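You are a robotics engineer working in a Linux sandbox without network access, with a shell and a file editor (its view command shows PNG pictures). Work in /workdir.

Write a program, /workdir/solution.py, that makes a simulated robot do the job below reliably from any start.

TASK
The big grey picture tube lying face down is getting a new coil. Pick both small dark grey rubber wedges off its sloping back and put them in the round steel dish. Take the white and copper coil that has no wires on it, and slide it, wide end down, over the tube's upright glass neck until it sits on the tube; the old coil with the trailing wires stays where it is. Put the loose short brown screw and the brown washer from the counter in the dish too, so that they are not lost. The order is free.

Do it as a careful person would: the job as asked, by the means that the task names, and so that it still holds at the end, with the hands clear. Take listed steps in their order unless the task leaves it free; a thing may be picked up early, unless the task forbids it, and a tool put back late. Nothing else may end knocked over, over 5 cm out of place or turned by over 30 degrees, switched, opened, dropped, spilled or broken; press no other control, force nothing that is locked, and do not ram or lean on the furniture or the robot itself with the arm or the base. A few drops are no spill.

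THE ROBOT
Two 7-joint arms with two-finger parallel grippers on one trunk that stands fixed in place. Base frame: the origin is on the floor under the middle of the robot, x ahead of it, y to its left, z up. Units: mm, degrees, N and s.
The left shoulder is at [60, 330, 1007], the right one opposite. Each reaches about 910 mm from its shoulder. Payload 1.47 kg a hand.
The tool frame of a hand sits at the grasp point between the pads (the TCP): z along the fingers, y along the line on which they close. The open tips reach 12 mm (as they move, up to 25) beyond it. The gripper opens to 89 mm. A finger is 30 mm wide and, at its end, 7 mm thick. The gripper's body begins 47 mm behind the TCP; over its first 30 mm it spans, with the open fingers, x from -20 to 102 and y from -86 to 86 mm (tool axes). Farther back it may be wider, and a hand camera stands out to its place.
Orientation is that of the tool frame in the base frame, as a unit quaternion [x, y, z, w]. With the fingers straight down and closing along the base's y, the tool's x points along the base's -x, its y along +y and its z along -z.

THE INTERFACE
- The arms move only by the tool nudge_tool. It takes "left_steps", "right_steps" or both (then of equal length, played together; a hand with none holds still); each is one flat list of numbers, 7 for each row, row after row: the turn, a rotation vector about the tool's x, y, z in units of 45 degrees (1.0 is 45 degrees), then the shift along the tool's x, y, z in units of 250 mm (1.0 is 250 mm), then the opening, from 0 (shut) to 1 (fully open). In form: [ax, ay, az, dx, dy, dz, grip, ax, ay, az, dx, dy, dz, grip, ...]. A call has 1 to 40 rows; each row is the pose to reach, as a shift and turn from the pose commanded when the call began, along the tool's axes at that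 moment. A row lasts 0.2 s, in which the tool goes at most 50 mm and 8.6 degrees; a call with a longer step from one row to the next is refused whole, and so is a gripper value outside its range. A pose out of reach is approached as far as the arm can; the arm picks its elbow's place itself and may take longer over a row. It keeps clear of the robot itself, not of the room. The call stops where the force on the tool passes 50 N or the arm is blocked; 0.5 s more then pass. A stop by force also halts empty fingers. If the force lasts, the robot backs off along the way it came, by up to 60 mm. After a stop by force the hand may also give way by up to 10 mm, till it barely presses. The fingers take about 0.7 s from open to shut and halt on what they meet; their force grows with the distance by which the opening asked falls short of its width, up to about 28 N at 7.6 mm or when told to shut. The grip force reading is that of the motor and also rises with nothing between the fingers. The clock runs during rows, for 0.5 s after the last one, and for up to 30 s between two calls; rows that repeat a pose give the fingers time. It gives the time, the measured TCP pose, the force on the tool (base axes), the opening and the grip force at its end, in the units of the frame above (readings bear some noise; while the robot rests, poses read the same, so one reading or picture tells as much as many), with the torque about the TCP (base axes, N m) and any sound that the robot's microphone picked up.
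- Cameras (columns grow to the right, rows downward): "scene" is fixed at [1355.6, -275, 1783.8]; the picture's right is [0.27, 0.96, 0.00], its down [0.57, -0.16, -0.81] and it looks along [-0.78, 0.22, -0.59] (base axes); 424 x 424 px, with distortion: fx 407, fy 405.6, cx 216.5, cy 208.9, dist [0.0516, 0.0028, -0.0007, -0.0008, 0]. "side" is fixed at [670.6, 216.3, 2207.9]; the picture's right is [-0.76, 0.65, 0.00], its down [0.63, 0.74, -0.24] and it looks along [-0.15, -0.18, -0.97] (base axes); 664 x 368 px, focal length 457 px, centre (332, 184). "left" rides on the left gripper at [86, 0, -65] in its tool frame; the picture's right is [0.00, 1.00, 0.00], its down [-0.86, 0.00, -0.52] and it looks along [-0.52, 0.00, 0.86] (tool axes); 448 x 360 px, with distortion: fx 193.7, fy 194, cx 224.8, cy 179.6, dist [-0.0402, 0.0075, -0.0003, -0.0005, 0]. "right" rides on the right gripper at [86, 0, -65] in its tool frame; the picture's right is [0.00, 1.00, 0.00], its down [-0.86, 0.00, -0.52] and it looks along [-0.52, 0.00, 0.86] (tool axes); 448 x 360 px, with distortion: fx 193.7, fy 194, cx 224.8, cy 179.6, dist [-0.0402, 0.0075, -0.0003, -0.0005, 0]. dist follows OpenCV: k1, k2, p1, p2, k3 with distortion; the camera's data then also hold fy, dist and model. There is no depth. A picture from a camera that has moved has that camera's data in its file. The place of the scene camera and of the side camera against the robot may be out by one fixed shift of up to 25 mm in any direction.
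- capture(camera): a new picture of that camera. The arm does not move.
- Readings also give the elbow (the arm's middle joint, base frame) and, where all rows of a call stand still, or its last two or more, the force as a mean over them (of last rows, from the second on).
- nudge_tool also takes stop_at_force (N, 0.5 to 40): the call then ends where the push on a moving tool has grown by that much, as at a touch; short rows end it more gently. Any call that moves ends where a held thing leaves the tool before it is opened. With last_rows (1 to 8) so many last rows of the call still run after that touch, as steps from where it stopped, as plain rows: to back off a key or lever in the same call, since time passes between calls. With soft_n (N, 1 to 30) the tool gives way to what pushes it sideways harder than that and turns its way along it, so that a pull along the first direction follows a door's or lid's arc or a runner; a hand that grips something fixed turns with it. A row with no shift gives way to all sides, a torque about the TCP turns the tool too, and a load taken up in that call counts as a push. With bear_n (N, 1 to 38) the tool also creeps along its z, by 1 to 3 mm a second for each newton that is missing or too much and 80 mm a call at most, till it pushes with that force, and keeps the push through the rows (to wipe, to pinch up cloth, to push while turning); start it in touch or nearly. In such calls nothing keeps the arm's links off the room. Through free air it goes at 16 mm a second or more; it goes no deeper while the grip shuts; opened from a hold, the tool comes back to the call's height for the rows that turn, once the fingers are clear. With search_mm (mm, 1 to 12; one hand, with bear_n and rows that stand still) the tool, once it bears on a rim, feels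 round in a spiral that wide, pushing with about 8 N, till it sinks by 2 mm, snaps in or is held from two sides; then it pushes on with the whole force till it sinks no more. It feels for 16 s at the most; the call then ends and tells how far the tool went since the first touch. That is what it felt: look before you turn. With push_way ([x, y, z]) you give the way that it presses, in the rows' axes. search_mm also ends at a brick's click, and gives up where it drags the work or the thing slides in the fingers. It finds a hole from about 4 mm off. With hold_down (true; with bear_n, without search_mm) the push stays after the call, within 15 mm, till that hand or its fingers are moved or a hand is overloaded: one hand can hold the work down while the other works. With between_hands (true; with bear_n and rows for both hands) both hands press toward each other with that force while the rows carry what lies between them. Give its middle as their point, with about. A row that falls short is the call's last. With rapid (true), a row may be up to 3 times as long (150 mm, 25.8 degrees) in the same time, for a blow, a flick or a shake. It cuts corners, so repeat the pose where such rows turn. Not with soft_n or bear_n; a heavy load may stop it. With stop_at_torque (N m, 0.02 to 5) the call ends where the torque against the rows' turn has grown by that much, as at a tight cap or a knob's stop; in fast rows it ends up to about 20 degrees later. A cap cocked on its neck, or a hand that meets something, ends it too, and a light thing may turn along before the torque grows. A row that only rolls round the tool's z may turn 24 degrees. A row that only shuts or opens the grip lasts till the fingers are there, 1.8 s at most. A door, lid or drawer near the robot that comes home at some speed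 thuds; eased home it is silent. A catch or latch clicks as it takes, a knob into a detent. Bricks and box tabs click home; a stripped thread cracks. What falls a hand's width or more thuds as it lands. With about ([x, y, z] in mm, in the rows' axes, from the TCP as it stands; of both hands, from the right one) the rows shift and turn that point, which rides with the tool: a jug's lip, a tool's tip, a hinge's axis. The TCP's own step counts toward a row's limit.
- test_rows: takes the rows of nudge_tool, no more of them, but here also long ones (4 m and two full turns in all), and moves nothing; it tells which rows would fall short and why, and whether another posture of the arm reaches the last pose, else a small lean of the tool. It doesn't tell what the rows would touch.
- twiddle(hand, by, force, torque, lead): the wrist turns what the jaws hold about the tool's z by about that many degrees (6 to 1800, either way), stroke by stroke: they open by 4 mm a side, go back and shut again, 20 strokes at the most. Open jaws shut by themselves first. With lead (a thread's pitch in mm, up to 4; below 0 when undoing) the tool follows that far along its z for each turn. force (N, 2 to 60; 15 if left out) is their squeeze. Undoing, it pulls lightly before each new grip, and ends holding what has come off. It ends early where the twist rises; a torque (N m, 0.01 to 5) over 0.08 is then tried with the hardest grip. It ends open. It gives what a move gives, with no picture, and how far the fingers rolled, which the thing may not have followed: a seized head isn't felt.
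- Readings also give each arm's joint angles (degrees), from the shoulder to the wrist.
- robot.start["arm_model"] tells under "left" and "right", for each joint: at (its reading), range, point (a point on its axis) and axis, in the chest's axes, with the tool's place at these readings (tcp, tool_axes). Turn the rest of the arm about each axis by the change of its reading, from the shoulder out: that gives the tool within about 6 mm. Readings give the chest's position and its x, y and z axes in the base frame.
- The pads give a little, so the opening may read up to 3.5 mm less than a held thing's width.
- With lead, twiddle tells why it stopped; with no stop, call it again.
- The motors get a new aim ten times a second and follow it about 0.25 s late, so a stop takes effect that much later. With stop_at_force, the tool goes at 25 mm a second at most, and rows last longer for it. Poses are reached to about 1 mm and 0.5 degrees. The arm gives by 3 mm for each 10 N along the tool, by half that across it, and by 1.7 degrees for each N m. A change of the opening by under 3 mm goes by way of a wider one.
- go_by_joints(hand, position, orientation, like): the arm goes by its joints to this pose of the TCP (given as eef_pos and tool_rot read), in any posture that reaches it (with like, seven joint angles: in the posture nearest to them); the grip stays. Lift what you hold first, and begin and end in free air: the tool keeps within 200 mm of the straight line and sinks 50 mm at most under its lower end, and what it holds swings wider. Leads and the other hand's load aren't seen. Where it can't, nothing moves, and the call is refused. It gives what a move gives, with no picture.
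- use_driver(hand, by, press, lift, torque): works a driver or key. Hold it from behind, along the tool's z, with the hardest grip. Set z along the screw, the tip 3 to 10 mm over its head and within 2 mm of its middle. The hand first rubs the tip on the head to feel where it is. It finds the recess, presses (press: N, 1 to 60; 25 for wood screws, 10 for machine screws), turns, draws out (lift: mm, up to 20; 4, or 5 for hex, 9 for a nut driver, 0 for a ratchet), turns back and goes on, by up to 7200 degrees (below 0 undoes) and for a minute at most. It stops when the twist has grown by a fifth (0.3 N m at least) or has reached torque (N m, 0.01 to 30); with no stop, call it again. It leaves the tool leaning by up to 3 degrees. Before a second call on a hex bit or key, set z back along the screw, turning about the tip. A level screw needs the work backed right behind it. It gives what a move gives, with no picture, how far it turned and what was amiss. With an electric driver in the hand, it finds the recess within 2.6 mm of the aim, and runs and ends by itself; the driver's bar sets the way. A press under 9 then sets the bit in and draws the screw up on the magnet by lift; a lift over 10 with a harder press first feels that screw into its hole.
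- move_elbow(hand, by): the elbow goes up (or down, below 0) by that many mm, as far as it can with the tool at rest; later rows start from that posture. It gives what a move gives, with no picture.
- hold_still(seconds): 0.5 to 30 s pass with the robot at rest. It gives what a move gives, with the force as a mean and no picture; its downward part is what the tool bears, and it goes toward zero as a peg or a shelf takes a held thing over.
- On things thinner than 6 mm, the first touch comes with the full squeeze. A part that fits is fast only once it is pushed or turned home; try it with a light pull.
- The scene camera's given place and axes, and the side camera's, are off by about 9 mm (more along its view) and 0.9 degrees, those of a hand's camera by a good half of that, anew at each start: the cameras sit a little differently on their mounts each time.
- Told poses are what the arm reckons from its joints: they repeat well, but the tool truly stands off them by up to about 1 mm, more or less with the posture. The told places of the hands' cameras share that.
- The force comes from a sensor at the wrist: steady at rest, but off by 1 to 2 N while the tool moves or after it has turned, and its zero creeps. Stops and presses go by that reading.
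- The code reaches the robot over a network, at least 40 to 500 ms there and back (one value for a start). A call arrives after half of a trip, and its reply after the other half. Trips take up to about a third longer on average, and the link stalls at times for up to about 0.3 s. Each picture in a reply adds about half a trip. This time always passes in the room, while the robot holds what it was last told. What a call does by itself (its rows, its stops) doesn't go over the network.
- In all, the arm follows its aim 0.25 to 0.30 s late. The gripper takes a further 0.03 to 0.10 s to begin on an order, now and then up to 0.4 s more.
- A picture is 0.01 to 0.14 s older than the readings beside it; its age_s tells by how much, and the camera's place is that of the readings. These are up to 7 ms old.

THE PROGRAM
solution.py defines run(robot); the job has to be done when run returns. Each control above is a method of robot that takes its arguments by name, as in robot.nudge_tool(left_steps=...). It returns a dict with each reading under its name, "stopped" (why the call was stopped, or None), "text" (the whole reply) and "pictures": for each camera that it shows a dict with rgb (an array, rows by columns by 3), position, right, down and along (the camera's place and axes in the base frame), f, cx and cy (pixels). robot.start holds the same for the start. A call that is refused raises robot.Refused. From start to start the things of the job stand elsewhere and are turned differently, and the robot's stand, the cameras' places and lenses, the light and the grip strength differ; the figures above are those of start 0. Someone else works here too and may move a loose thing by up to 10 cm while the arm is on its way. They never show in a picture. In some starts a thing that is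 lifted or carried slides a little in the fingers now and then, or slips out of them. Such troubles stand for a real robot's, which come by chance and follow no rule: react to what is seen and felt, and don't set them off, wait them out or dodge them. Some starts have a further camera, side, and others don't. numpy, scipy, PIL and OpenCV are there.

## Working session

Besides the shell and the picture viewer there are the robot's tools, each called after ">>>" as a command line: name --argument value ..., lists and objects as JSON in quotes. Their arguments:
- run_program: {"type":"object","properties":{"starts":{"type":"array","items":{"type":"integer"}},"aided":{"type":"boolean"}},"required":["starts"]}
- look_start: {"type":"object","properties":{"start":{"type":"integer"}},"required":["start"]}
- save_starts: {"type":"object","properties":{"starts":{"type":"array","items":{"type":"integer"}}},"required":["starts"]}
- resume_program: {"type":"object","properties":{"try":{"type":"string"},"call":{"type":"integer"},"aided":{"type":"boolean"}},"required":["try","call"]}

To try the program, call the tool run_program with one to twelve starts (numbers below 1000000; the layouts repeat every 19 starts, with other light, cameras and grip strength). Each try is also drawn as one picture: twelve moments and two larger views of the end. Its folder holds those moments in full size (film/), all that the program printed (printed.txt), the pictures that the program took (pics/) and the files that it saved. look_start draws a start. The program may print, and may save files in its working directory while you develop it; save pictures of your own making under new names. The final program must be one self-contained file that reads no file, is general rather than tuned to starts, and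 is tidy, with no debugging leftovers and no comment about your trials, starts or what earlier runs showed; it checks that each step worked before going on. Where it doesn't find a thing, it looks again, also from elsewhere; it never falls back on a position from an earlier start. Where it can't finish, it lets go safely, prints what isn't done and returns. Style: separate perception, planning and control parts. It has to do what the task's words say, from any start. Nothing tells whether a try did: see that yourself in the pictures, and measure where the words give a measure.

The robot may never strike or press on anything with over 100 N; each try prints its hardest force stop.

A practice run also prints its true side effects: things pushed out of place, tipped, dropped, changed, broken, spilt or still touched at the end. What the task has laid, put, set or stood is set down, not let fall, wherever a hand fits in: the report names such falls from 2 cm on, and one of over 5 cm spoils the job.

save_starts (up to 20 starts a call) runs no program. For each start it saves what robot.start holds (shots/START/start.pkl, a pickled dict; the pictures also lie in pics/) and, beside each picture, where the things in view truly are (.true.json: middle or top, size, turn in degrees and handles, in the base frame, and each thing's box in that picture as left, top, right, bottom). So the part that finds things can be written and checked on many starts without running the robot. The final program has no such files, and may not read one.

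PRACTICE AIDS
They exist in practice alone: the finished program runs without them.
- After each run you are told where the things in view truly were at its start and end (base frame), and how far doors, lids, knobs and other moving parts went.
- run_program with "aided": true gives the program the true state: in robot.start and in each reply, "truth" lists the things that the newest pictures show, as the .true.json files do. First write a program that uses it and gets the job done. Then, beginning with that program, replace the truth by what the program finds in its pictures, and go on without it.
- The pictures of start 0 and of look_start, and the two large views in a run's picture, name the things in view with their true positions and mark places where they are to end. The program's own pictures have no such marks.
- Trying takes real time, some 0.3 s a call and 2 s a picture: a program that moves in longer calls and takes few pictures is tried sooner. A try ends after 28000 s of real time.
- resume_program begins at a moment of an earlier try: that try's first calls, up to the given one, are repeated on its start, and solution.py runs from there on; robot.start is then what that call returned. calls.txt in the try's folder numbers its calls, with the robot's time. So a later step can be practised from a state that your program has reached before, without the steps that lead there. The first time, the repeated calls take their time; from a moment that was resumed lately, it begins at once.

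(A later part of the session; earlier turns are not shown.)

```bash
cd /workdir && cat src/d_things.py
```

```text
# ---- the things on the counter ----

DISH_GRID = Grid.around((0, 0), 66, 1.0)  # about the dish's middle


@dataclass
class Thing:
    kind: str             # "brass" (the screw or the washer), "wedge" or "coil"
    foot: np.ndarray      # the middle of its underside
    azimuth: float = 0.0  # of a wedge, from the thick end to the thin one
    slope: float = 0.0    # of its underside, upward in that direction
    score: float = 0.0

    @property
    def axes(self):
        return leaning(self.azimuth, self.slope)

    @property
    def fallen(self):
        return self.kind == "coil" and self.slope != 0.0

    @property
    def middle(self):
        return self.foot + self.axes[:, 2] * (COIL_MIDDLE if self.kind == "coil" else 0.0)


@dataclass
class Scene:
    """What stands where on the counter; rasters are on grid and count from the counter up."""
    grid: Grid
    counter: float
    neck: np.ndarray            # its tip
    tube: np.ndarray            # raster of the tube's back
    clutter: np.ndarray = None  # raster of what is no part of the job
    extent: np.ndarray = None   # mask of the counter
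    dish: np.ndarray = None     # the middle of its foot
    things: list = field(default_factory=list)    # loose things of the job outside the dish
    fitted: list = field(default_factory=list)    # the coil, once it sits on the tube
    drops: list = field(default_factory=list)     # kind and place of each thing that left a hand
    contents: dict = field(default_factory=dict)  # by kind, what is in the dish, as masks on DISH_GRID
    stored: dict = field(default_factory=lambda: {kind: [] for kind in AREA_SEEN})  # each one's area

    def ground(self, grid):
        """The height of the tube's back or of the counter under each cell of a grid."""
        cells = ((grid.xy - self.grid.low) / self.grid.cell).astype(np.float32)
        return self.counter + cv2.remap(self.tube, cells[..., 1], cells[..., 0], cv2.INTER_LINEAR)

    def is_open(self, places):
        """Whether small things at some places would lie in reach, and in no dish, coil or clutter."""
        cells = self.grid.index(places)
        free = self.extent[cells] & (self.clutter[cells] < 30) & within_reach(places)
        for middle in [self.dish] + [coil.middle for coil in self.of_kind("coil") + self.fitted]:
            free &= np.linalg.norm(places[..., :2] - middle[:2], axis=-1) > DISH_RADIUS
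        return free

    def solids(self):
        """The corners of the big things that may hide a small one: the tube, the dish and the coil."""
        ring = np.array([heading(azimuth) for azimuth in range(0, 360, 15)])
        back = self.grid.points(self.counter + self.tube)[(self.tube > 0) & (self.tube < 150)][::7]
        dish = np.vstack([64 * ring, (DISH_RADIUS + 2) * ring + DISH_RIM * UP])
        coil = np.vstack([COIL_RADIUS * ring + 17 * UP, 57 * ring + 95 * UP])
        return [back, self.dish + dish] + [own.foot + coil @ own.axes.T for own in self.of_kind("coil")]

    def on_neck(self, thing):
        return thing.kind == "coil" and apart(thing.foot, self.neck) < 15

    def of_kind(self, kind):
        return [thing for thing in self.things if thing.kind == kind]


def find_tube(views, grid, counter):
    """The tip of the neck and the raster of the tube's back, or None."""
    light, _, yellow = mosaic(views, grid.points(counter + 50.0)).transpose(2, 0, 1)
    dark = ((light < -0.3) & (yellow < -0.1)).astype(np.uint8)
    dark = cv2.morphologyEx(dark, cv2.MORPH_CLOSE, disc(18 / grid.cell))
    dark = cv2.morphologyEx(dark, cv2.MORPH_OPEN, disc(90 / grid.cell))
    for cells in blobs(dark, grid)[:2]:
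        middle, size, angle = cv2.minAreaRect(cells.astype(np.float32))
        tip, _ = fit_round(views, NECK_TIP, at_height(middle, counter + NECK_HEIGHT), 45, 7.5, 1.0)
        tip, score = fit_round(views, NECK_TIP, tip, 4, 6, 0.5)
        if score > 0.55:
            along = np.abs((grid.xy - tip[:2]) @ heading(angle + 90 * (size[1] > size[0]))[:2])
            across = np.sqrt(np.maximum(grid.distance_from(tip) ** 2 - along ** 2, 0.0))
            back = np.interp(grid.distance_from(tip), *TUBE_PROFILE)
            back = np.minimum(back, np.interp(across, (140, 200), (NECK_HEIGHT, 85)))
            inside = (along < TUBE_SIZE[0] / 2) & (across < TUBE_SIZE[1] / 2)
            return at_height(tip, (tip[2] + counter + NECK_HEIGHT) / 2), np.float32(back * inside)
    return None


def find_coil(views, scene, near, reach):
    """The upright coil on the counter: a collar's ring, over copper where the sides are in view."""
    grid, z = Grid.around(near, reach + COIL_RADIUS, 2.0), scene.counter + COIL_TOP
    allowed = (grid.distance_from(near) < reach) & (scene.ground(grid) == scene.counter)
    allowed &= within_reach(grid.xy)
    if len(views) > 1:
        light, red, _ = mosaic(views, grid.points(scene.counter + 30.0)).transpose(2, 0, 1)
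        allowed &= blur((red > 0.2) & (light < -0.2), 35 / grid.cell) > 0.02
    top, _ = peak(match_round(views, COLLAR, grid, z) * allowed, grid)
    top, score = fit_round(views, COLLAR, at_height(top, z), 4, 0, 0.7)
    trace("coil", top, score)
    return [Thing("coil", at_height(top, scene.counter))] if score > 0.45 and allowed.any() else []


def coil_section():
    """The coil in section, by height and radius: 0 air, 1 plastic, 2 cone, 3 lining, 4 collar."""
    height, radius = np.indices((110, 80))
    outer = np.interp(height, (17, 18, 72, 73, 86, 87, 109), (72, 65, 37, 47, 47, 28, 19))
    inner = np.interp(height, (0, 40, 78), (58, 36, 15))
    parts = np.choose(np.digitize(height, (18, 73, 87)), (1, 2, 1, 4))
    parts[(radius < inner + 4) & (height > 2) & (height < 73)] = 3
    return np.uint8(parts * ((radius >= inner) & (radius < outer)))


COIL_SECTION = coil_section()
# For each colour (plain, shaded, white, dark grey, copper), the log odds of each of these parts.
PART_ODDS = np.array([(0, -0.3, -2.9, -2.1, -1.1), (0, 0.6, 0.0, -0.3, 1.5), (0, 1.8, -0.5, -1.0, 1.0),
                      (0, 1.0, 3.5, 0.0, 1.5), (0, 0.5, 3.5, 4.0, 1.0)])
COPPER = 4


def colours_seen(view, points):
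    """Which of those colours a view shows at a raster of points, and which points are in view."""
    tones, seen = view.sample(points)
    light, red, yellow = tones.transpose(2, 0, 1)
    copper, grey = (red > 0.22) & (yellow > 0.75 * red), yellow < -0.13
    return np.select([copper, grey & (light < -0.55), grey, light < -0.7], [COPPER, 3, 2, 1]), seen


def coil_misfit(views, scene, near, cell):
    """A function that tells how badly a coil (middle, azimuth, slope) explains a place's colours."""
    at, depths, lines, odds = offsets(125, cell), np.arange(-110, 111, cell / 2), [], []
    for view in views:
        along = unit(near - view.p)
        aside = unit(np.cross(along, view.R[:, 1]))
        points = near + at.real[..., None] * aside + at.imag[..., None] * np.cross(along, aside)
        colours, seen = colours_seen(view, points)
        _, free = view.past(scene.solids()).sample(points)
        use = (free | seen & (colours == COPPER)) & (np.abs(at) < 125)
        lines.append(points[use, None] + depths[:, None] * unit(points[use, None] - view.p))
        odds.append(PART_ODDS[colours[use]])
    lines, odds = np.float32(np.concatenate(lines)), np.concatenate(odds)

    def misfit(x):
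        local, rows = (lines - np.float32(x[:3])) @ np.float32(leaning(*x[3:])), np.arange(len(lines))
        parts = cv2.remap(COIL_SECTION, np.hypot(local[..., 0], local[..., 1]),
                          local[..., 2] + COIL_MIDDLE, cv2.INTER_NEAREST)
        return -odds[rows, parts[rows, np.argmax(parts > 0, axis=1)]].mean()

    return misfit


def fit_coil(views, scene):
    """The coil, whether upright, leaning or on its side, as a model fitted where most copper shows."""
    def descend(misfit, x, step):
        simplex = np.vstack([x, x + step * np.eye(len(x))])
        return optimize.minimize(misfit, x, method="Nelder-Mead",
                                 options={"initial_simplex": simplex, "maxfev": 150})

    grid = scene.grid
    points = grid.points(scene.ground(grid) + 70.0)
    sights = [colours_seen(view, points) for view in views]
    copper = sum(seen & (colours == COPPER) for colours, seen in sights)
    near, amount = peak(blur(copper, 30 / grid.cell) * within_reach(grid.xy), grid)
    trace("copper", near, amount)
    if amount < 0.9:
        return []
    near = points[grid.index(near)]
    rough = coil_misfit(views, scene, near, 14.0)
    fit = min((descend(rough, np.array([*near, azimuth, slope]), 25.0)
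               for azimuth in range(0, 360, 45) for slope in (45, 110)), key=lambda fit: fit.fun)
    fine = coil_misfit(views, scene, fit.x[:3], 6.0)
    fit = descend(fine, descend(fine, fit.x, 10.0).x, 4.0)
    trace("fallen", fit.x, fit.fun)
    middle, axis = fit.x[:3] + 3.0 * UP, leaning(*fit.x[3:])[:, 2]
    slope = float(np.degrees(np.arccos(axis[2])))
    if fit.fun > -0.3 or not within_reach(middle + (COIL_TOP - COIL_MIDDLE) * axis):
        return []
    return [Thing("coil", middle - COIL_MIDDLE * axis, azimuth_of(-axis), slope) if slope > 9.0 else
            Thing("coil", at_height(middle, scene.counter))]


def find_fallen_coil(view, coil):
    """A coil that does not stand on the counter, placed more exactly by the ring of its collar."""
    top, score = fit_round([view.in_frame(coil.foot, coil.axes)], COLLAR, COIL_TOP * UP, 20, 0, 0.6)
    trace("fallen again", top - COIL_TOP * UP, score)
    return [replace(coil, foot=coil.foot + coil.axes @ (top - COIL_TOP * UP))] if score > 0.3 else []


def find_fitted_coil(views, scene):
    """The coil, if its collar rings the neck at the depth at which it sits on the tube."""
    nearest = sorted(views, key=lambda view: apart(view.p, scene.neck))[:4]
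    top, score = fit_round(nearest, COLLAR, scene.neck - SEATED_DEPTH * UP, 6, 6, 0.8)
    trace("fitted", top - scene.neck, score)
    return [Thing("coil", top - COIL_TOP * UP, score=score)] if score > 0.3 else []


def find_dish(views, scene, near, reach):
    """The middle of the dish's foot, or None."""
    grid = Grid.around(near, reach + DISH_RADIUS + 10, 2.5)
    allowed = (grid.distance_from(near) < reach) & (scene.ground(grid) == scene.counter)
    for coil in scene.of_kind("coil"):
        allowed &= grid.distance_from(coil.foot) > COIL_RADIUS + 40
    scores = (match_round(views, DISH_RIM_EDGE, grid, scene.counter + DISH_RIM, 0.65) +
              match_round(views, DISH_FLOOR_EDGE, grid, scene.counter + DISH_FLOOR - 2, 0.65))
    middle, score = peak(scores * allowed, grid)
    trace("dish", middle, score)
    return at_height(middle, scene.counter) if score > 0.33 else None


def dark_spots(views, scene, near, reach):
    """Small dark things that lie by themselves on the counter, plainest first.

    Gives each one's foot, length, width and azimuth, and whether it is brown.
    """
    grid = Grid.around(near, reach + 45, 1.5)
    solids = scene.solids()
    tones = mosaic([view.past(solids) for view in views], grid.points(scene.counter + 3.0))
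    hidden = np.isnan(tones[..., 0])
    light, red, yellow = np.nan_to_num(tones).transpose(2, 0, 1)
    blue = blur(light - yellow - 0.5 * hidden, 1.0)
    around = cv2.morphologyEx(blue, cv2.MORPH_CLOSE, disc(18 / grid.cell))
    dark = ndimage.binary_fill_holes((around - blue > 0.5) & ~hidden).astype(np.uint8)
    counter = (light > -0.9) & (np.abs(red) < 0.1) & (np.abs(yellow) < 0.25)
    spots = []
    for cells in blobs(cv2.morphologyEx(dark, cv2.MORPH_OPEN, disc(3)), grid):
        middle, (_, size, angle) = cells.mean(0), cv2.minAreaRect(cells.astype(np.float32))
        if not (170 < len(cells) * grid.cell ** 2 < 1400 and apart(middle, near) < reach
                and scene.is_open(middle) and scene.tube[scene.grid.index(middle)] == 0):
            continue
        distance, edge = grid.distance_from(middle), max(max(size) / 2 + 6, 22)
        inside, outside = distance < 9, (distance > edge) & (distance < edge + 10)
        brown = np.mean((yellow + red)[inside]) - np.median((yellow + red)[outside])
        trace("spot", middle, len(cells) * grid.cell ** 2, np.array(size), brown, counter[outside].mean())
        spots.append((counter[outside].mean(), at_height(middle, scene.counter), max(size), min(size),
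                      angle + 90 * (size[1] > size[0]), brown > 0.27))
    return [spot[1:] for spot in sorted(spots, key=lambda spot: -spot[0]) if spot[0] > 0.5]


def find_brass(views, scene, near, reach):
    """The screw and the washer: small, dark and brown."""
    return [Thing("brass", foot) for foot, length, _, _, brown in dark_spots(views, scene, near, reach)
            if brown and length < 40]


def wedge_kernels(azimuth, cell):
    """Templates about the middle of a wedge's pale band: the band's edges, and the outline."""
    way = np.exp(1j * np.radians(azimuth))
    at = offsets(WEDGE_LENGTH, cell) / way
    along, across = at.real, np.abs(at.imag)

    def line(distance, span):
        weights = np.exp(-0.5 * (distance / max(0.7 * cell, 1.0)) ** 2) * span
        return weights / weights.sum()

    within, beyond = across < 8, (across > 13) & (across < 22)
    band = sum(sense * (line(along + 3.5 * sense, within) - 0.7 * line(along + 3.5 * sense, beyond))
               for sense in (-1, 1)) * way / 2
    thick_end = -WEDGE_BAND - WEDGE_LENGTH / 2
    sides = line(across - WEDGE_WIDTH / 2, (along > thick_end) & (along < 6))
    return band, (0.3 * line(along - thick_end, within) - 0.7 * sides) * way ** 2


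def match_wedge(views, grid, z, azimuths):
    """For each cell, how well a wedge's band would lie there, and at which azimuth."""
    signed, either, _ = edge_field(views, grid, z)
    scores = []
    for azimuth in azimuths:
        band, outline = wedge_kernels(azimuth, grid.cell)
        scores.append(np.sqrt(np.maximum(correlate(signed, band), 0) *
                              np.maximum(correlate(either, outline), 0)))
    return np.max(scores, axis=0), np.asarray(azimuths)[np.argmax(scores, axis=0)]


def has_wedge_colours(tones, grid, middle, azimuth):
    """A wedge's band is paler and yellower than its body, which is plain and darker than the counter."""
    at = (grid.xy - middle[:2]) @ [1, 1j] / np.exp(1j * np.radians(azimuth))
    band, body = (tones[(np.abs(at.real - along) < length / 2) & (np.abs(at.imag) < 6)]
                  for along, length in ((WEDGE_BAND, 5), (-5, 16)))
    if not len(band) or not len(body):
        return False
    paler, _, yellower = np.median(band, axis=0) - np.median(body, axis=0)
    low, level, high = np.percentile(body[:, 0], (25, 50, 75))
    return 0.25 < paler < 1.0 and yellower > 0.07 and high - low < 0.32 and level < -0.5


def fit_wedge(views, scene, band, azimuth):
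    """A wedge's place and direction, given roughly where its band lies."""
    grid, fits = Grid.around(band, WEDGE_LENGTH + 6, 1.0), []
    ground = scene.ground(grid)
    for rise in (-5.0, -2.5, 0.0, 2.5, 5.0) if len(views) > 1 else (0.0,):
        scores, azimuths = match_wedge(views, grid, ground + WEDGE_BAND_HEIGHT + rise,
                                       azimuth + np.arange(-12.0, 13.0, 3.0))
        place, score = peak(scores * (grid.distance_from(band) < 7), grid)
        fits.append((score - 0.004 * abs(rise), azimuths[grid.index(place)], place))
    score, azimuth, band = max(fits, key=lambda fit: fit[0])
    way = heading(azimuth)[:2]
    middle = band - WEDGE_BAND * way
    low, level, high = (ground[grid.index(middle + k * way)] for k in (-15, 0, 15))
    return Thing("wedge", at_height(middle, level), wrapped(azimuth),
                 float(np.degrees(np.arctan2(high - low, 30.0))), score)


def find_wedges(views, scene, near, reach):
    """Wedges on the tube's back or on the counter, best first."""
    grid = Grid.around(near, reach + WEDGE_LENGTH, 1.7)
    z = scene.ground(grid) + WEDGE_BAND_HEIGHT
    scores, azimuths = match_wedge(views, grid, z, np.arange(0.0, 360.0, 12.0))
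    scores *= (grid.distance_from(near) < reach) & scene.is_open(grid.xy)
    tones, found = mosaic(views, grid.points(z)), []
    for _ in range(24):
        band, score = peak(scores, grid)
        if score < 0.25:
            break
        wedge = fit_wedge(views, scene, band, azimuths[grid.index(band)])
        is_wedge = wedge.score > 0.42 and has_wedge_colours(tones, grid, wedge.foot, wedge.azimuth)
        trace("wedge", wedge.foot, wedge.azimuth, wedge.score) if is_wedge else None
        found += [wedge] * bool(is_wedge)
        scores[grid.distance_from(band) < (WEDGE_WIDTH if is_wedge else 12)] = 0.0
    found.sort(key=lambda wedge: -wedge.score)
    return found + [wedge for wedge in find_tumbled_wedges(views, scene, near, reach)
                    if all(apart(wedge.foot, other.foot) > 25 for other in found)]


def find_tumbled_wedges(views, scene, near, reach):
    """Wedges that show no band: dark bars of a wedge's size, close to where one was dropped."""
    places = [place for kind, place in scene.drops if kind == "wedge"]
    return [Thing("wedge", foot, azimuth) for foot, length, width, azimuth, brown
            in (dark_spots(views, scene, near, reach) if places else [])
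            if not brown and 32 < length < 54 and width < 30
            and min(apart(foot, place) for place in places) < 250]


FINDERS = {"wedge": find_wedges, "brass": find_brass, "coil": find_coil}


def dish_contents(view, dish):
    """Masks of the rubber and of the brass in the dish: what departs from its smooth floor."""
    tones, seen = view.sample(DISH_GRID.points(DISH_FLOOR + 2.0) + dish)
    tones, (x, y) = blur(tones, 1.2), DISH_GRID.xy.transpose(2, 0, 1) / 54.0
    floor = seen & (np.hypot(x, y) < 1.0)
    basis = np.dstack([x ** i * y ** j for i in range(4) for j in range(4 - i)])
    bare = floor & (tones[..., 0] > cv2.morphologyEx(tones[..., 0], cv2.MORPH_CLOSE, disc(16)) - 0.1)
    for _ in range(5):
        smooth = basis @ np.linalg.lstsq(basis[bare], tones[bare], rcond=None)[0]
        lighter, redder, yellower = (tones - smooth).transpose(2, 0, 1)
        departure = np.maximum(-lighter, 1.3 * np.abs(yellower))
        bare = floor & (cv2.dilate(np.uint8(departure > 0.12), disc(2)) == 0)

    def solid(mask):
        mask = cv2.morphologyEx(np.uint8(mask & floor), cv2.MORPH_OPEN, disc(1))
        mask = ndimage.binary_fill_holes(cv2.morphologyEx(mask, cv2.MORPH_CLOSE, disc(3)))
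        return cv2.morphologyEx(np.uint8(mask), cv2.MORPH_OPEN, disc(6))

    brass = solid(yellower + redder > 0.18)
    rubber = cv2.morphologyEx(np.uint8(departure > 0.17), cv2.MORPH_CLOSE, disc(4)) > 0
    return {"wedge": solid(rubber & (cv2.dilate(brass, disc(4)) == 0)) > 0, "brass": brass > 0}


# ---- the clutter, to keep clear of ----

def edge_heights(views, grid, counter):
    """For each cell, the height at which the views' edges agree best, and how well they do."""
    levels, agreement = np.arange(0.0, 250.0, 5.0), []
    for level in levels:
        steps, weights = map(np.array, zip(*(steps_seen(view, grid, counter + level) for view in views)))
        steps, count = steps * (weights > 0), (weights > 0).sum(0)
        pairs = np.abs(steps.sum(0)) ** 2 - (np.abs(steps) ** 2).sum(0)
        agreement.append(blur(pairs / np.maximum(count * (count - 1), 6), 2.0))
    return levels[np.argmax(agreement, axis=0)], np.max(agreement, axis=0)


def covered_cells(views, grid, counter):
    """Where hardly a view shows the plain counter; joints and scratches are too thin to count."""
    plain, count = 0, 0
    for view in views:
        tones, seen = view.sample(grid.points(counter))
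        light, red, yellow = blur(tones, 1.0).transpose(2, 0, 1)
        smooth = blur(np.abs(steps_seen(view, grid, counter)[0]), 2.0) < 0.4
        plain += seen & smooth & (light > -0.6) & (np.abs(red) < 0.06) & (np.abs(yellow) < 0.1)
        count += seen
    return plain < 0.3 * count


def map_counter(views, scene):
    """Fill in how far the counter goes and how high the clutter on it stands."""
    grid = scene.grid
    height, agreement = edge_heights(views, grid, scene.counter)
    known = scene.tube > 0
    for middle in [scene.dish] + [coil.middle for coil in scene.of_kind("coil")]:
        known |= grid.distance_from(middle) < DISH_RADIUS
    sure = [cells for cells in blobs(agreement > 0.33, grid) if len(cells) > 120]
    cells = np.int32((np.concatenate(sure + [grid.xy[known]]) - grid.low)[:, ::-1] / grid.cell)
    scene.extent = cv2.fillConvexPoly(np.zeros(grid.shape, np.uint8), cv2.convexHull(cells), 1) > 0
    covered = covered_cells(views, grid, scene.counter) & scene.extent
    covered &= ndimage.distance_transform_edt(~known) * grid.cell > 35
    covered = cv2.morphologyEx(np.uint8(covered), cv2.MORPH_OPEN, disc(24 / grid.cell))
    height = cv2.medianBlur(np.uint8(height * (agreement > 0.24) * covered), 5)
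    height = cv2.dilate(height, disc(12 / grid.cell)) * covered
    labels, _ = ndimage.label(height)
    scene.clutter = np.float32(height * (np.bincount(labels.ravel())[labels] * grid.cell ** 2 > 900))
```

```bash
cd /workdir && cat src/e_plan.py
```

```text
# ======================================================================================
# Planning
# ======================================================================================

UPPER_ARM, FOREARM, WRIST_BACK, WRIST_ASIDE = 298.0, 351.0, 247.0, 76.0
GRASP_OPENING = {"brass": 46.0, "wedge": 42.0, "coil": 73.0}
RELEASE_GAP = {"brass": 9.0, "wedge": 9.0, "coil": 18.0}
OVER_NECK = 22.0  # of the coil's foot, before it goes down
CARRY_GAP = {"brass": 12.0, "wedge": 18.0, "coil": 20.0}
# The tool's tilt, how far the fingers' rear corner stands behind the thing, and the cost.
BRASS_GRASPS = ((0, 15, 0.0), (0, 4, 1.5), (0, 26, 1.5), (6, 6, 0.5), (12, 4, 1.0), (20, 3, 1.7),
                (30, 1.5, 2.5), (40, -0.5, 4.5))


def other_hand(hand):
    return HANDS[1 - HANDS.index(hand)]


# ---- room for the arm ----

def balls(x, y, z, radius):
    """Spheres (x, y, z, radius) that fill a box, rounding off its edges."""
    lines = [np.linspace(low + radius, high - radius, int(np.ceil((high - low) / radius / 1.3)) - 1)
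             if high - low > 2.7 * radius else [(low + high) / 2] for low, high in (x, y, z)]
    return np.array([(*centre, radius) for centre in itertools.product(*lines)])


HAND_BALLS = np.vstack([balls((-38, 42), (-53, 53), (-150, -47), 22),
                        balls((-68, -30), (-22, 22), (-122, -73), 13),
                        balls((40, 102), (-22, 22), (-130, -60), 14),
                        [(0, 0, -z, 48) for z in (175, 210, 247)]])
NO_LOAD = np.zeros((0, 4))


def finger_balls(opening):
    half, tip = opening / 2, tip_reach(opening)
    one = np.vstack([balls((-15, 15), (half, half + 8), (tip - 16, tip), 4),
                     balls((-15, 15), (half, half + 14), (tip - 42, tip - 12), 7),
                     balls((-16, 16), (half + 2, half + 36), (-66, tip - 40), 13)])
    return np.vstack([one, one * [1, -1, 1, 1]])


def arm_balls(hand, pose):
    """Spheres for wrist and forearm with the elbow up, and how much reach the arm has to spare."""
    shoulder, along = SHOULDERS[hand], pose.R[:, 2]
    flange = pose.p - WRIST_BACK * along
    outward = heading(azimuth_of(flange - shoulder))
    aside = unit(outward - (outward @ along) * along)
    wrist = flange - WRIST_ASIDE * aside
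    span, line = np.linalg.norm(wrist - shoulder), unit(wrist - shoulder)
    foot = (span ** 2 + UPPER_ARM ** 2 - FOREARM ** 2) / (2 * span)
    rise = np.sqrt(max(UPPER_ARM ** 2 - foot ** 2, 0.0))
    elbow = shoulder + foot * line + rise * unit(UP - line[2] * line)
    centres = [*np.linspace(wrist, elbow, 7), *(wrist + k * np.cross(along, aside) for k in (-50, 50))]
    return np.column_stack([centres, np.full(len(centres), 55.0)]), UPPER_ARM + FOREARM - span


class Obstacles:
    """Distances to everything on the counter, but for one thing that is to be taken."""

    LEVELS = np.arange(0.0, NECK_HEIGHT + 7.0, 7.0)

    def __init__(self, scene, without=None):
        self.grid, self.counter = scene.grid, scene.counter
        heights = np.maximum(scene.tube, scene.clutter)
        solids = [(scene.dish, (0, 60, 62, 75, 76), (DISH_FLOOR, DISH_FLOOR, DISH_RIM, DISH_RIM, 0))]
        for thing in scene.things + scene.fitted:
            if thing is not without:
                solids.append((thing.middle, *self._outline(thing, thing.foot[2] - scene.counter)))
        for middle, radii, tops in solids:
            heights = np.maximum(heights, np.interp(self.grid.distance_from(middle), radii, tops))
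        cells = [cv2.distanceTransform(np.uint8(heights < level - 3.5), cv2.DIST_L2, 5)
                 for level in self.LEVELS]
        self.aside = self.grid.cell * np.minimum(np.dstack(cells), 1000.0)
        self.inland = self.grid.cell * ndimage.distance_transform_edt(scene.extent)

    @staticmethod
    def _outline(thing, foot):
        if thing.fallen:
            return (60, 90, 91), (foot + COIL_RADIUS + 10, foot + 50, 0)
        if thing.kind == "coil":
            tops = foot + np.array([COIL_TOP, COIL_TOP, 95, 30, 20])
            return (0, 25, 57, 70, COIL_RADIUS, COIL_RADIUS + 1), (*tops, 0)
        radius = WEDGE_LENGTH / 2 if thing.kind == "wedge" else 13.0
        return (radius, radius + 1), (foot + 20, 0)

    def gap(self, spheres, over=-np.inf):
        """The least distance from any of some spheres to an obstacle that stands over a height."""
        above = np.maximum(spheres[:, 2:3] - self.counter - self.LEVELS, 0.0)
        distances = np.hypot(self.aside[self.grid.index(spheres)], above)
        distances = distances[:, self.counter + self.LEVELS > over].min(1, initial=1000.0)
        return float(np.min(distances - spheres[:, 3]))

    def room(self, hand, pose, fingers, load=NO_LOAD, touching=False):
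        """The gaps that the fingers (with their load) and the rest of the arm have, and spare reach.

        Fingers that are touching down need no gap from what they stand on.
        """
        arm, spare = arm_balls(hand, pose)
        R = pose.R

        def placed(spheres):
            return np.column_stack([pose.p + spheres[:, :3] @ R.T, spheres[:, 3]])

        fingers = placed(np.vstack([fingers, load]))
        return (self.gap(fingers, fingers[:, 2].min() + 8.0 if touching else -np.inf),
                self.gap(np.vstack([placed(HAND_BALLS), arm])), spare)


# ---- grasps and set-downs ----

@dataclass(frozen=True)
class Approach:
    """A way to bring a hand down on something: from far by near, then along way into contact."""
    hand: str
    contact: Pose
    way: np.ndarray
    opening: float
    cost: float = 0.0
    stand_off: float = 36.0

    def shifted(self, by):
        return replace(self, contact=self.contact.shifted(by))

    @property
    def near(self):
        return self.contact.shifted(-self.stand_off * self.way)

    @property
    def far(self):
        return self.near.shifted(-90.0 * self.contact.R[:, 2])


@dataclass(frozen=True)
class Hold:
    """A thing in a hand."""
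    hand: str
    kind: str
    foot: np.ndarray  # the middle of its underside, in the tool frame
    tilt: float       # the tool's tilt at which it is level
    turned: float     # its azimuth less the tool's
    width: float

    @classmethod
    def of(cls, hand, thing, pose, width):
        level = Pose.of(pose.p, thing.axes.T @ pose.R)
        return cls(hand, thing.kind, (thing.foot - pose.p) @ pose.R, level.tilt,
                   wrapped(thing.azimuth - level.azimuth), width)

    def balls(self):
        """Spheres for the thing, in the tool frame."""
        level = np.array({
            "brass": [(0, 0, 12, 13)],
            "wedge": [(*(along * heading(self.turned) + 9 * UP), 10) for along in (-14, 0, 14)],
            "coil": [(*(60 * heading(a) + 21 * UP), 23) for a in range(0, 360, 30)] + [(0, 0, 60, 58)],
        }[self.kind])
        return np.column_stack([self.foot + level[:, :3] @ tool_axes(0.0, self.tilt), level[:, 3]])


def cheapest(approaches, obstacles):
    """The approach that is in reach and clear at the least cost, tight spots counted in; or None."""
    best = None
    for approach in sorted(approaches, key=lambda a: a.cost):
        if best and approach.cost >= best.cost:
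            break
        fingers, risk = finger_balls(approach.opening), 0.0
        for pose in (approach.contact, approach.near, approach.far):
            finger_gap, arm_gap, spare = obstacles.room(approach.hand, pose, fingers,
                                                        touching=pose is approach.contact)
            ease = min(finger_gap / 6.0, arm_gap / 20.0, (spare - 4.0) / 25.0, 1.0)
            risk = max(risk, 4.0 * (1 - ease) ** 2 if ease > 0.1 else np.inf)
            if np.isinf(risk):
                break
        if approach.cost + risk < (best.cost if best else np.inf):
            best = replace(approach, cost=approach.cost + risk)
    return best


def azimuths_for(hand, place, widest, step):
    """Azimuths round the arm's own direction to a place, each with a cost for its twist."""
    toward = azimuth_of(place - SHOULDERS[hand])
    return [(toward + twist, 0.6 * (twist / widest) ** 2)
            for twist in np.arange(-widest, widest + 1, step) if abs(toward + twist) < 175]


def grasps(hand, thing):
    """The ways to put a hand's open fingers either side of a thing, down on what lies under them."""
    opening, toward = GRASP_OPENING[thing.kind], azimuth_of(thing.foot - SHOULDERS[hand])

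    def approach(azimuth, tilt, corner, cost, way=None):
        pose = Pose(corner, azimuth, tilt)
        pose = pose.shifted(-pose.R @ (-15.0, 0.0, tip_reach(opening)))
        return Approach(hand, pose, pose.R[:, 2] if way is None else way, opening, cost)

    def on_collar(azimuth, tilt, cost, past=1.5, sunk=0.0):
        corner = thing.foot + (COIL_BOARD - sunk) * UP + past * heading(azimuth)
        return approach(azimuth, tilt, corner, cost + abs(tilt - 60) / 8, -UP)

    if thing.fallen:
        upright = [on_collar(azimuth, tilt, 0.0, past, 5.0) for azimuth in range(0, 360, 10)
                   for tilt, past in ((55, 1.5), (65, 5.5), (75, 9.5))]
        turned = [(grasp, grasp.contact.turned(thing.foot, thing.axes)) for grasp in upright]
        return [replace(grasp, contact=pose, way=pose.R[:, 2], cost=grasp.cost / 2 + abs(pose.bank) / 40)
                for grasp, pose in turned
                if abs(pose.bank) < 65 and pose.twist_from(0.0) < 176 and pose.twist_from(toward) < 168]
    if thing.kind == "coil":
        return [on_collar(azimuth, tilt, cost)
                for azimuth, cost in azimuths_for(hand, thing.foot, 36, 12) for tilt in (55, 60, 65)]
    if thing.kind == "brass":
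        return [approach(azimuth, tilt, thing.foot - behind * heading(azimuth), cost + extra)
                for azimuth, cost in azimuths_for(hand, thing.foot, 135, 9)
                for tilt, behind, extra in BRASS_GRASPS]
    found = []
    for sense, behind in ((1, 13.0), (-1, 8.0)):
        azimuth, slope = wrapped(thing.azimuth + 90 * (1 - sense)), sense * thing.slope
        corner = thing.foot - behind * (heading(azimuth) + np.tan(np.radians(slope)) * UP)
        found += [approach(azimuth, slope + lean, corner,
                           abs(lean - 20) / 20 + abs(azimuth - toward) / 90 + (sense < 0))
                  for lean in (0, 10, 20, 28, 36, 42) if abs(azimuth - toward) < 135]
    return found


def plan_lifts(thing, pose, scene):
    """Routes that lift a gripped thing, to be tried in turn until it comes loose.

    Small things go up to over the dish's rim, and a coil that fell down the neck comes right off it.
    Wedges stick to the tube, and are peeled off by tipping them about one end.
    """
    level = (scene.neck[2] + OVER_NECK if scene.on_neck(thing) else
             scene.counter + (DISH_RIM + 12) * (thing.kind != "coil"))
    lifted = pose.shifted(max(level - thing.foot[2], 25.0) * UP)
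    if thing.kind != "wedge" or scene.tube[scene.grid.index(thing.foot)] == 0:
        return [[lifted]] * 2
    to_end = WEDGE_LENGTH / 2 * (heading(thing.azimuth) + np.tan(np.radians(thing.slope)) * UP)
    to_end *= np.sign(to_end @ heading(pose.azimuth))
    tipped = [pose.turned(thing.foot - np.sign(angle) * to_end, leaning(pose.azimuth, angle))
              for angle in (12.0, -12.0, 20.0)]
    return [[peeled.shifted(6.0 * UP), lifted] for peeled in tipped]


def plan_righting(hold, start, obstacles):
    """A clear way that turns a coil upright in the air, about its middle; or None."""
    fingers, load = finger_balls(hold.width), hold.balls()
    middle = start.p + start.R @ (hold.foot + COIL_MIDDLE * tool_axes(0.0, hold.tilt)[2])
    toward = azimuth_of(middle - SHOULDERS[hold.hand])
    for rise, draw, twist in itertools.product((35, 70, 120), (0, 50, 100), (0, 30, -30)):
        swing = start.R @ turn_between(start.R, tool_axes(toward + twist, hold.tilt))
        route = [start.turned(middle, turn(share * swing)).shifted(rise * UP - draw * heading(toward))
                 for share in np.linspace(0, 1, 19)]
        if (all(a.steps_to(b, np.inf, 40.0) < 1 for a, b in zip(route, route[1:]))
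                and all(min(obstacles.room(hold.hand, pose, fingers, load)) > 10.0 for pose in route)):
            return route
    return None


def set_downs(hold, spot, widest=36, step=12):
    """The ways to set a held thing down with its foot on a spot."""
    leans = {"coil": (0,), "brass": (0, -12, 12, -24, 24), "wedge": (0, -10, -20, 10, 20)}[hold.kind]
    opening, found = hold.width + RELEASE_GAP[hold.kind], []
    for (azimuth, cost), lean in itertools.product(azimuths_for(hold.hand, spot, widest, step), leans):
        pose = Pose(spot, azimuth, hold.tilt + lean)
        pose = pose.shifted(-pose.R @ hold.foot)
        pose = pose.shifted(max(spot[2] + tip_drop(opening, pose.tilt) - pose.p[2], 0.0) * UP)
        found.append(Approach(hold.hand, pose, -UP, opening, cost + abs(lean) / 20,
                              25.0 if hold.kind == "coil" else 40.0))
    return found


def plan_storing(hold, scene, obstacles):
    """Set a thing on the dish's floor: off the middle, to leave room, and beside what lies there."""
    taken = np.any([DISH_GRID.distance_from((0, 0)) > 64, *scene.contents.values()], axis=0)
    free, found = ndimage.distance_transform_edt(~taken), []
    along = (-12, 0, 12) if hold.kind == "wedge" else (-3, 3)
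    for offset in [r * heading(a) for r in (16, 26) for a in range(0, 360, 30)] + [np.zeros(3)]:
        for approach in set_downs(hold, scene.dish + offset + DISH_FLOOR * UP, 60, 30):
            pose, half = approach.contact, approach.opening / 2 + 7
            tips = [(x, y, tip_reach(approach.opening)) for x in (-15, 0, 15) for y in (-half, half)]
            tips = np.array(tips) @ pose.R.T + pose.p - scene.dish
            if np.hypot(tips[:, 0], tips[:, 1]).max() > DISH_ROOM:
                continue
            own = offset + np.outer(along, heading(pose.azimuth + hold.turned))
            gap = min(free[DISH_GRID.index(own)].min() - 10, free[DISH_GRID.index(tips)].min(), 6.0)
            cost = approach.cost + (6.0 - gap) / 4 - np.linalg.norm(offset) / 26
            found.append(replace(approach, cost=cost))
    return cheapest(found, obstacles)


def plan_close_look(scene, place, turned):
    """An approach from whose far pose an empty hand looks down on a place, turned by about an angle."""
    spot = at_height(place, scene.counter + scene.tube[scene.grid.index(place)] + 40.0)
    views = [Approach(hand, Pose(spot, azimuth + turned, tilt), -UP, 30.0, cost + tilt / 20, 48.0)
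             for hand in HANDS for azimuth, cost in azimuths_for(hand, spot, 45, 15) for tilt in (0, 20)]
    return cheapest(views, Obstacles(scene))


def plan_seating(hold, scene, obstacles):
    """Bring the coil over the neck; its contact pose has the coil's foot just over the neck's tip."""
    over = set_downs(hold, scene.neck + OVER_NECK * UP)
    return cheapest([replace(approach, stand_off=0.0) for approach in over], obstacles)


def plan_standing(hold, scene, obstacles, taker, near):
    """Set a thing on a free spot of the counter, near a place, from which a given hand can take it."""
    grid, radius = scene.grid, COIL_RADIUS if hold.kind == "coil" else 45.0
    free = np.minimum(obstacles.aside[..., 1], obstacles.inland)
    reach = np.maximum(*(grid.distance_from(SHOULDERS[hand]) for hand in (hold.hand, taker)))
    costs = (np.maximum(radius + 35 - free, 0) / 20 + np.maximum(reach, 550) / 200
             + grid.distance_from(near) / 600)
    costs, best = np.where(free > radius + 8, costs, np.inf), None
    for _ in range(40):
        cell = np.unravel_index(np.argmin(costs), costs.shape)
        if np.isinf(costs[cell]) or (best and costs[cell] > best.cost):
            break
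        spot = at_height(grid.place(cell), scene.counter)
        put = cheapest(set_downs(hold, spot), obstacles)
        take = put and cheapest(grasps(taker, Thing(hold.kind, spot, put.contact.azimuth + hold.turned)),
                                obstacles)
        if take and (best is None or put.cost + take.cost + costs[cell] < best.cost):
            best = replace(put, cost=put.cost + take.cost + costs[cell])
        costs[grid.distance_from(spot) < 25] = np.inf
    return best


def plan_delivery(hold, scene, obstacles):
    return (plan_seating if hold.kind == "coil" else plan_storing)(hold, scene, obstacles)


def plan_taking(thing, scene, tried=()):
    """The best grasp, by a hand that can also deliver the thing if there is one; or None.

    Grasps like those that were tried in vain count as dearer.
    """
    obstacles, options = Obstacles(scene, thing), []
    for hand in HANDS:
        fresh = [replace(grasp, cost=grasp.cost + sum(
            0.7 for old in tried if old.hand == hand and old.contact.steps_to(grasp.contact, 60, 8) < 1))
            for grasp in grasps(hand, thing)]
        grasp = cheapest(fresh, obstacles)
        if grasp:
            hold = Hold.of(hand, thing, grasp.contact, GRASP_OPENING[thing.kind] - 19)
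            if thing.fallen and not plan_righting(hold, grasp.contact.shifted(25.0 * UP), obstacles):
                continue
            delivery = plan_delivery(hold, scene, obstacles)
            options.append((grasp.cost + (delivery.cost if delivery else 20.0), grasp))
    return min(options, key=lambda option: option[0])[1] if options else None


# ---- ways through the air ----

def plan_route(hand, start, goal, obstacles, opening):
    """The shortest clear way of an empty hand among straight, arched and drawn-in ones; or None."""
    fingers = finger_balls(opening)

    def ease(pose):
        finger_gap, arm_gap, spare = obstacles.room(hand, pose, fingers)
        return np.array([min(finger_gap, arm_gap), spare])

    def via(share, rise, draw, turned):
        p = at_height(start.toward(goal, share).p, max(start.p[2], goal.p[2]) + rise)
        return replace(start.toward(goal, turned), p=p - draw * heading(azimuth_of(p - SHOULDERS[hand])))

    routes = [[]]
    for rise, draw in itertools.product((-100, 0, 50, 100, 170), (0, 70, 150, 250)):
        routes += [[via(share, rise, draw, share)] for share in (0.0, 0.3, 0.5, 0.7, 1.0)]
        routes += [[via(a, rise, draw, 0.0), via(b, rise, draw, 1.0)] for a, b in ((0, 1), (0.2, 0.8))]
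    routes = [[start, *vias, goal] for vias in routes
              if all(pose.p[2] >= min(start.p[2], goal.p[2]) for pose in vias)]
    routes.sort(key=length_of)
    ends = ease(start), ease(goal)
    for wanted in ((45.0, 20.0), (25.0, 8.0), (10.0, 4.0)):
        def passable(pose):
            least = [end - 2.0 + 0.25 * np.linalg.norm(pose.p - at.p) * np.array([1.0, 0.0])
                     for end, at in zip(ends, (start, goal))]
            return np.all(ease(pose) >= np.min([wanted, *least], axis=0))

        for route in routes:
            if all(passable(pose) for pose in spaced(route, 20, 6)):
                return route[1:]
    return None


def length_of(route):
    return np.linalg.norm(np.diff([pose.p for pose in route], axis=0), axis=1).sum()


def plan_carry(hold, start, goal, obstacles):
    """A short way that keeps a load low over what lies under it, and over the counter; or None."""
    fingers, load = finger_balls(hold.width), hold.balls()

    def ease(pose):
        return np.array(obstacles.room(hold.hand, pose, fingers, load))

    wanted = CARRY_GAP[hold.kind], np.clip(min(ease(start)[1], ease(goal)[1]) - 1.0, 12.0, 30.0)

    def lowest_clear(pose):
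        low, high = min(start.p[2], goal.p[2]) - 4.0, obstacles.counter + 560.0
        while high - low > 4.0:
            middle = (low + high) / 2
            clear = np.all(ease(replace(pose, p=at_height(pose.p, middle)))[:2] >= wanted)
            low, high = (low, middle) if clear else (middle, high)
        return high

    shares = np.linspace(0, 1, 2 + int(start.steps_to(goal, 15, 6)))
    span, aside = apart(start.p, goal.p), heading(azimuth_of(goal.p - start.p) + 90)
    best, least = None, np.inf
    for bend in (0.0, 0.15, -0.15, 0.3, -0.3):
        track = [start.toward(goal, s).shifted(4 * s * (1 - s) * bend * span * aside) for s in shares]
        z = np.array([lowest_clear(pose) for pose in track])
        z = np.max(z - 3.0 * span * np.abs(shares[:, None] - shares), axis=1)
        z = np.minimum(np.maximum.accumulate(np.maximum(z, start.p[2] * (shares == 0))),
                       np.maximum.accumulate(np.maximum(z, goal.p[2] * (shares == 1))[::-1])[::-1])
        route = [start, *(replace(pose, p=at_height(pose.p, h)) for pose, h in zip(track, z)), goal]
        inland = obstacles.inland[obstacles.grid.index([pose.p for pose in track])]
        cost = length_of(route) + 10 * np.maximum(40 - inland, 0).mean()
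        if cost < least and all(ease(pose)[2] > 3.0 for pose in route):
            best, least = route[1:], cost
    return best
```

```bash
cd /workdir && cat src/f_arm.py
```

```text
# ======================================================================================
# Control
# ======================================================================================

ELBOW_UP = [0.0, -46.0, 0.0, 114.0, 0.0, 68.0, 0.0]
HELD_WIDTH = {"wedge": (8.0, 25.0), "brass": (3.0, 31.0), "coil": (33.0, 67.0)}


class Setback(Exception):
    """A step did not work as planned."""


class Replan(Setback):
    """A step has to be planned anew, on what has just been seen."""


class Slip(Setback):
    """A thing has left the fingers."""

    def __init__(self, kind, place):
        super().__init__(f"the {NAMES[kind]} slipped out of the fingers")
        self.drop = kind, place


class Arm:
    """One arm with its gripper and camera. Every move is checked and raises Setback if it fails."""

    def __init__(self, robot, hand):
        self.robot, self.hand, self.reply = robot, hand, robot.start
        self.asked_opening = FULL_OPENING
        self.mount, self.tint = np.zeros(6), np.ones(3)
        self.hold = None
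        self.way_out = []  # poses that lead from among the things back to free air

    def read(self, name):
        return np.asarray(self.reply[f"{self.hand}_{name}"], float)

    @property
    def opening(self):
        return float(self.read("opening"))

    @property
    def pose(self):
        return Pose.of(self.read("eef_pos"), Rotation.from_quat(self.read("tool_rot")).as_matrix())

    @property
    def flipped(self):
        """Whether the wrist is bent to its other side, on which its joints soon come to their ends."""
        return self.read("joint angles")[5] < 0.0

    def look(self):
        view = View(self.hand, self.robot.capture(camera=self.hand)["pictures"][self.hand], self.opening)
        view.set_mount(self.mount)
        view.set_tint(self.tint)
        return view

    def unfold(self, pose):
        """Go to a pose in the elbow-up posture that the planning assumes.

        A flipped wrist is turned back by stages, in which the hand swings upward.
        """
        start = self.robot.start
        for joints in np.linspace(self.read("joint angles"), ELBOW_UP, 5)[1:-1] if self.flipped else []:
            p, R = tool_at(start["arm_model"][self.hand], joints)
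            self._go_by_joints(start["chest position"] + p, R, joints.tolist())
        self._go_by_joints(pose.p, pose.R, ELBOW_UP)
        self._arrive(pose, None)

    def reaches(self, poses):
        return not any("fall short" in key for key in self.robot.test_rows(**self._steps(poses)))

    def glide(self, route, step=40.0, flowing=False):
        """Go through some poses in free air, easing into each, or flowing through to the last."""
        route = [self.pose, *route]
        legs = [route] if flowing else zip(route, route[1:])
        rows = [pose for leg in legs for pose in spaced(leg, step, 7.5, eased=True) + [leg[-1]]]
        self._arrive(route[-1], self._nudge(rows))

    def feel(self, *route, force=4.0, step=3.0):
        """Go slowly through some poses; True if a touch or a pull ended the move."""
        stopped = self._nudge(spaced([self.pose, *route], step, 2.0) + [route[-1]], stop_at_force=force)
        if stopped and ("force" in stopped or "blocked" in stopped):
            return True
        self._arrive(route[-1], stopped)
        return False

    def creep(self, goal):
        """Go slowly to a pose close to things, on a way on which nothing should be touched."""
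        if all(self.feel(goal, force=6.0, step=10.0) for _ in range(2)):
            raise Setback("something is in the hand's way")

    def search(self, width, force):
        """Bear down and feel round in a spiral until the load sinks."""
        down = -UP @ self.pose.R
        self._nudge([self.pose] * 3, bear_n=force, search_mm=width, push_way=down.tolist())

    def grip(self, opening):
        self.asked_opening = opening
        row = [0.0] * 6 + [opening / FULL_OPENING]
        self.reply = self.robot.nudge_tool(**{f"{self.hand}_steps": row})

    def release(self):
        hold, self.hold = self.hold, None
        self.grip(min(max(self.opening, hold.width) + RELEASE_GAP[hold.kind], FULL_OPENING))

    def _go_by_joints(self, p, R, like):
        self.reply = self.robot.go_by_joints(hand=self.hand, position=p.tolist(), like=like,
                                             orientation=Rotation.from_matrix(R).as_quat().tolist())
        if self.reply["stopped"]:
            raise Setback(f"the {self.hand} arm was stopped: {self.reply['stopped']}")

    def _steps(self, poses):
        p, R = self.read("eef_pos"), Rotation.from_quat(self.read("tool_rot")).as_matrix()
        rows = [[*turn_between(R, pose.R) / (np.pi / 4), *(pose.p - p) @ R / 250.0,
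                 self.asked_opening / FULL_OPENING] for pose in poses]
        return {f"{self.hand}_steps": np.ravel(rows).tolist()}

    def _nudge(self, poses, **options):
        """Play rows; returns why they stopped, if they did."""
        for first in range(0, len(poses), 40):
            self.reply = self.robot.nudge_tool(**self._steps(poses[first:first + 40]), **options)
            stopped = self.reply["stopped"]
            trace("  ", self.hand[0], self.pose.p, round(self.pose.azimuth), round(self.pose.tilt), self.opening, self.read("force"), (stopped or "")[:90])
            if self.hold and ("left the tool" in (stopped or "")
                              or self.opening < HELD_WIDTH[self.hold.kind][0]):
                kind = self.hold.kind
                self.release()
                raise Slip(kind, self.pose.p)
            if stopped:
                return stopped
        return None

    def _arrive(self, goal, stopped):
        """Make up for a small lag at the end of a move, and check that the hand is there."""
        if not stopped and 1 < self.pose.steps_to(goal, 6.0, 3.0) < 5:
            stopped = self._nudge(spaced([self.pose, goal], 10.0, 3.0) + [goal] * 2)
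        if stopped or self.pose.steps_to(goal, 6.0, 3.0) > 1:
            raise Setback(f"the {self.hand} hand did not arrive: {stopped or 'out of reach'}")
```

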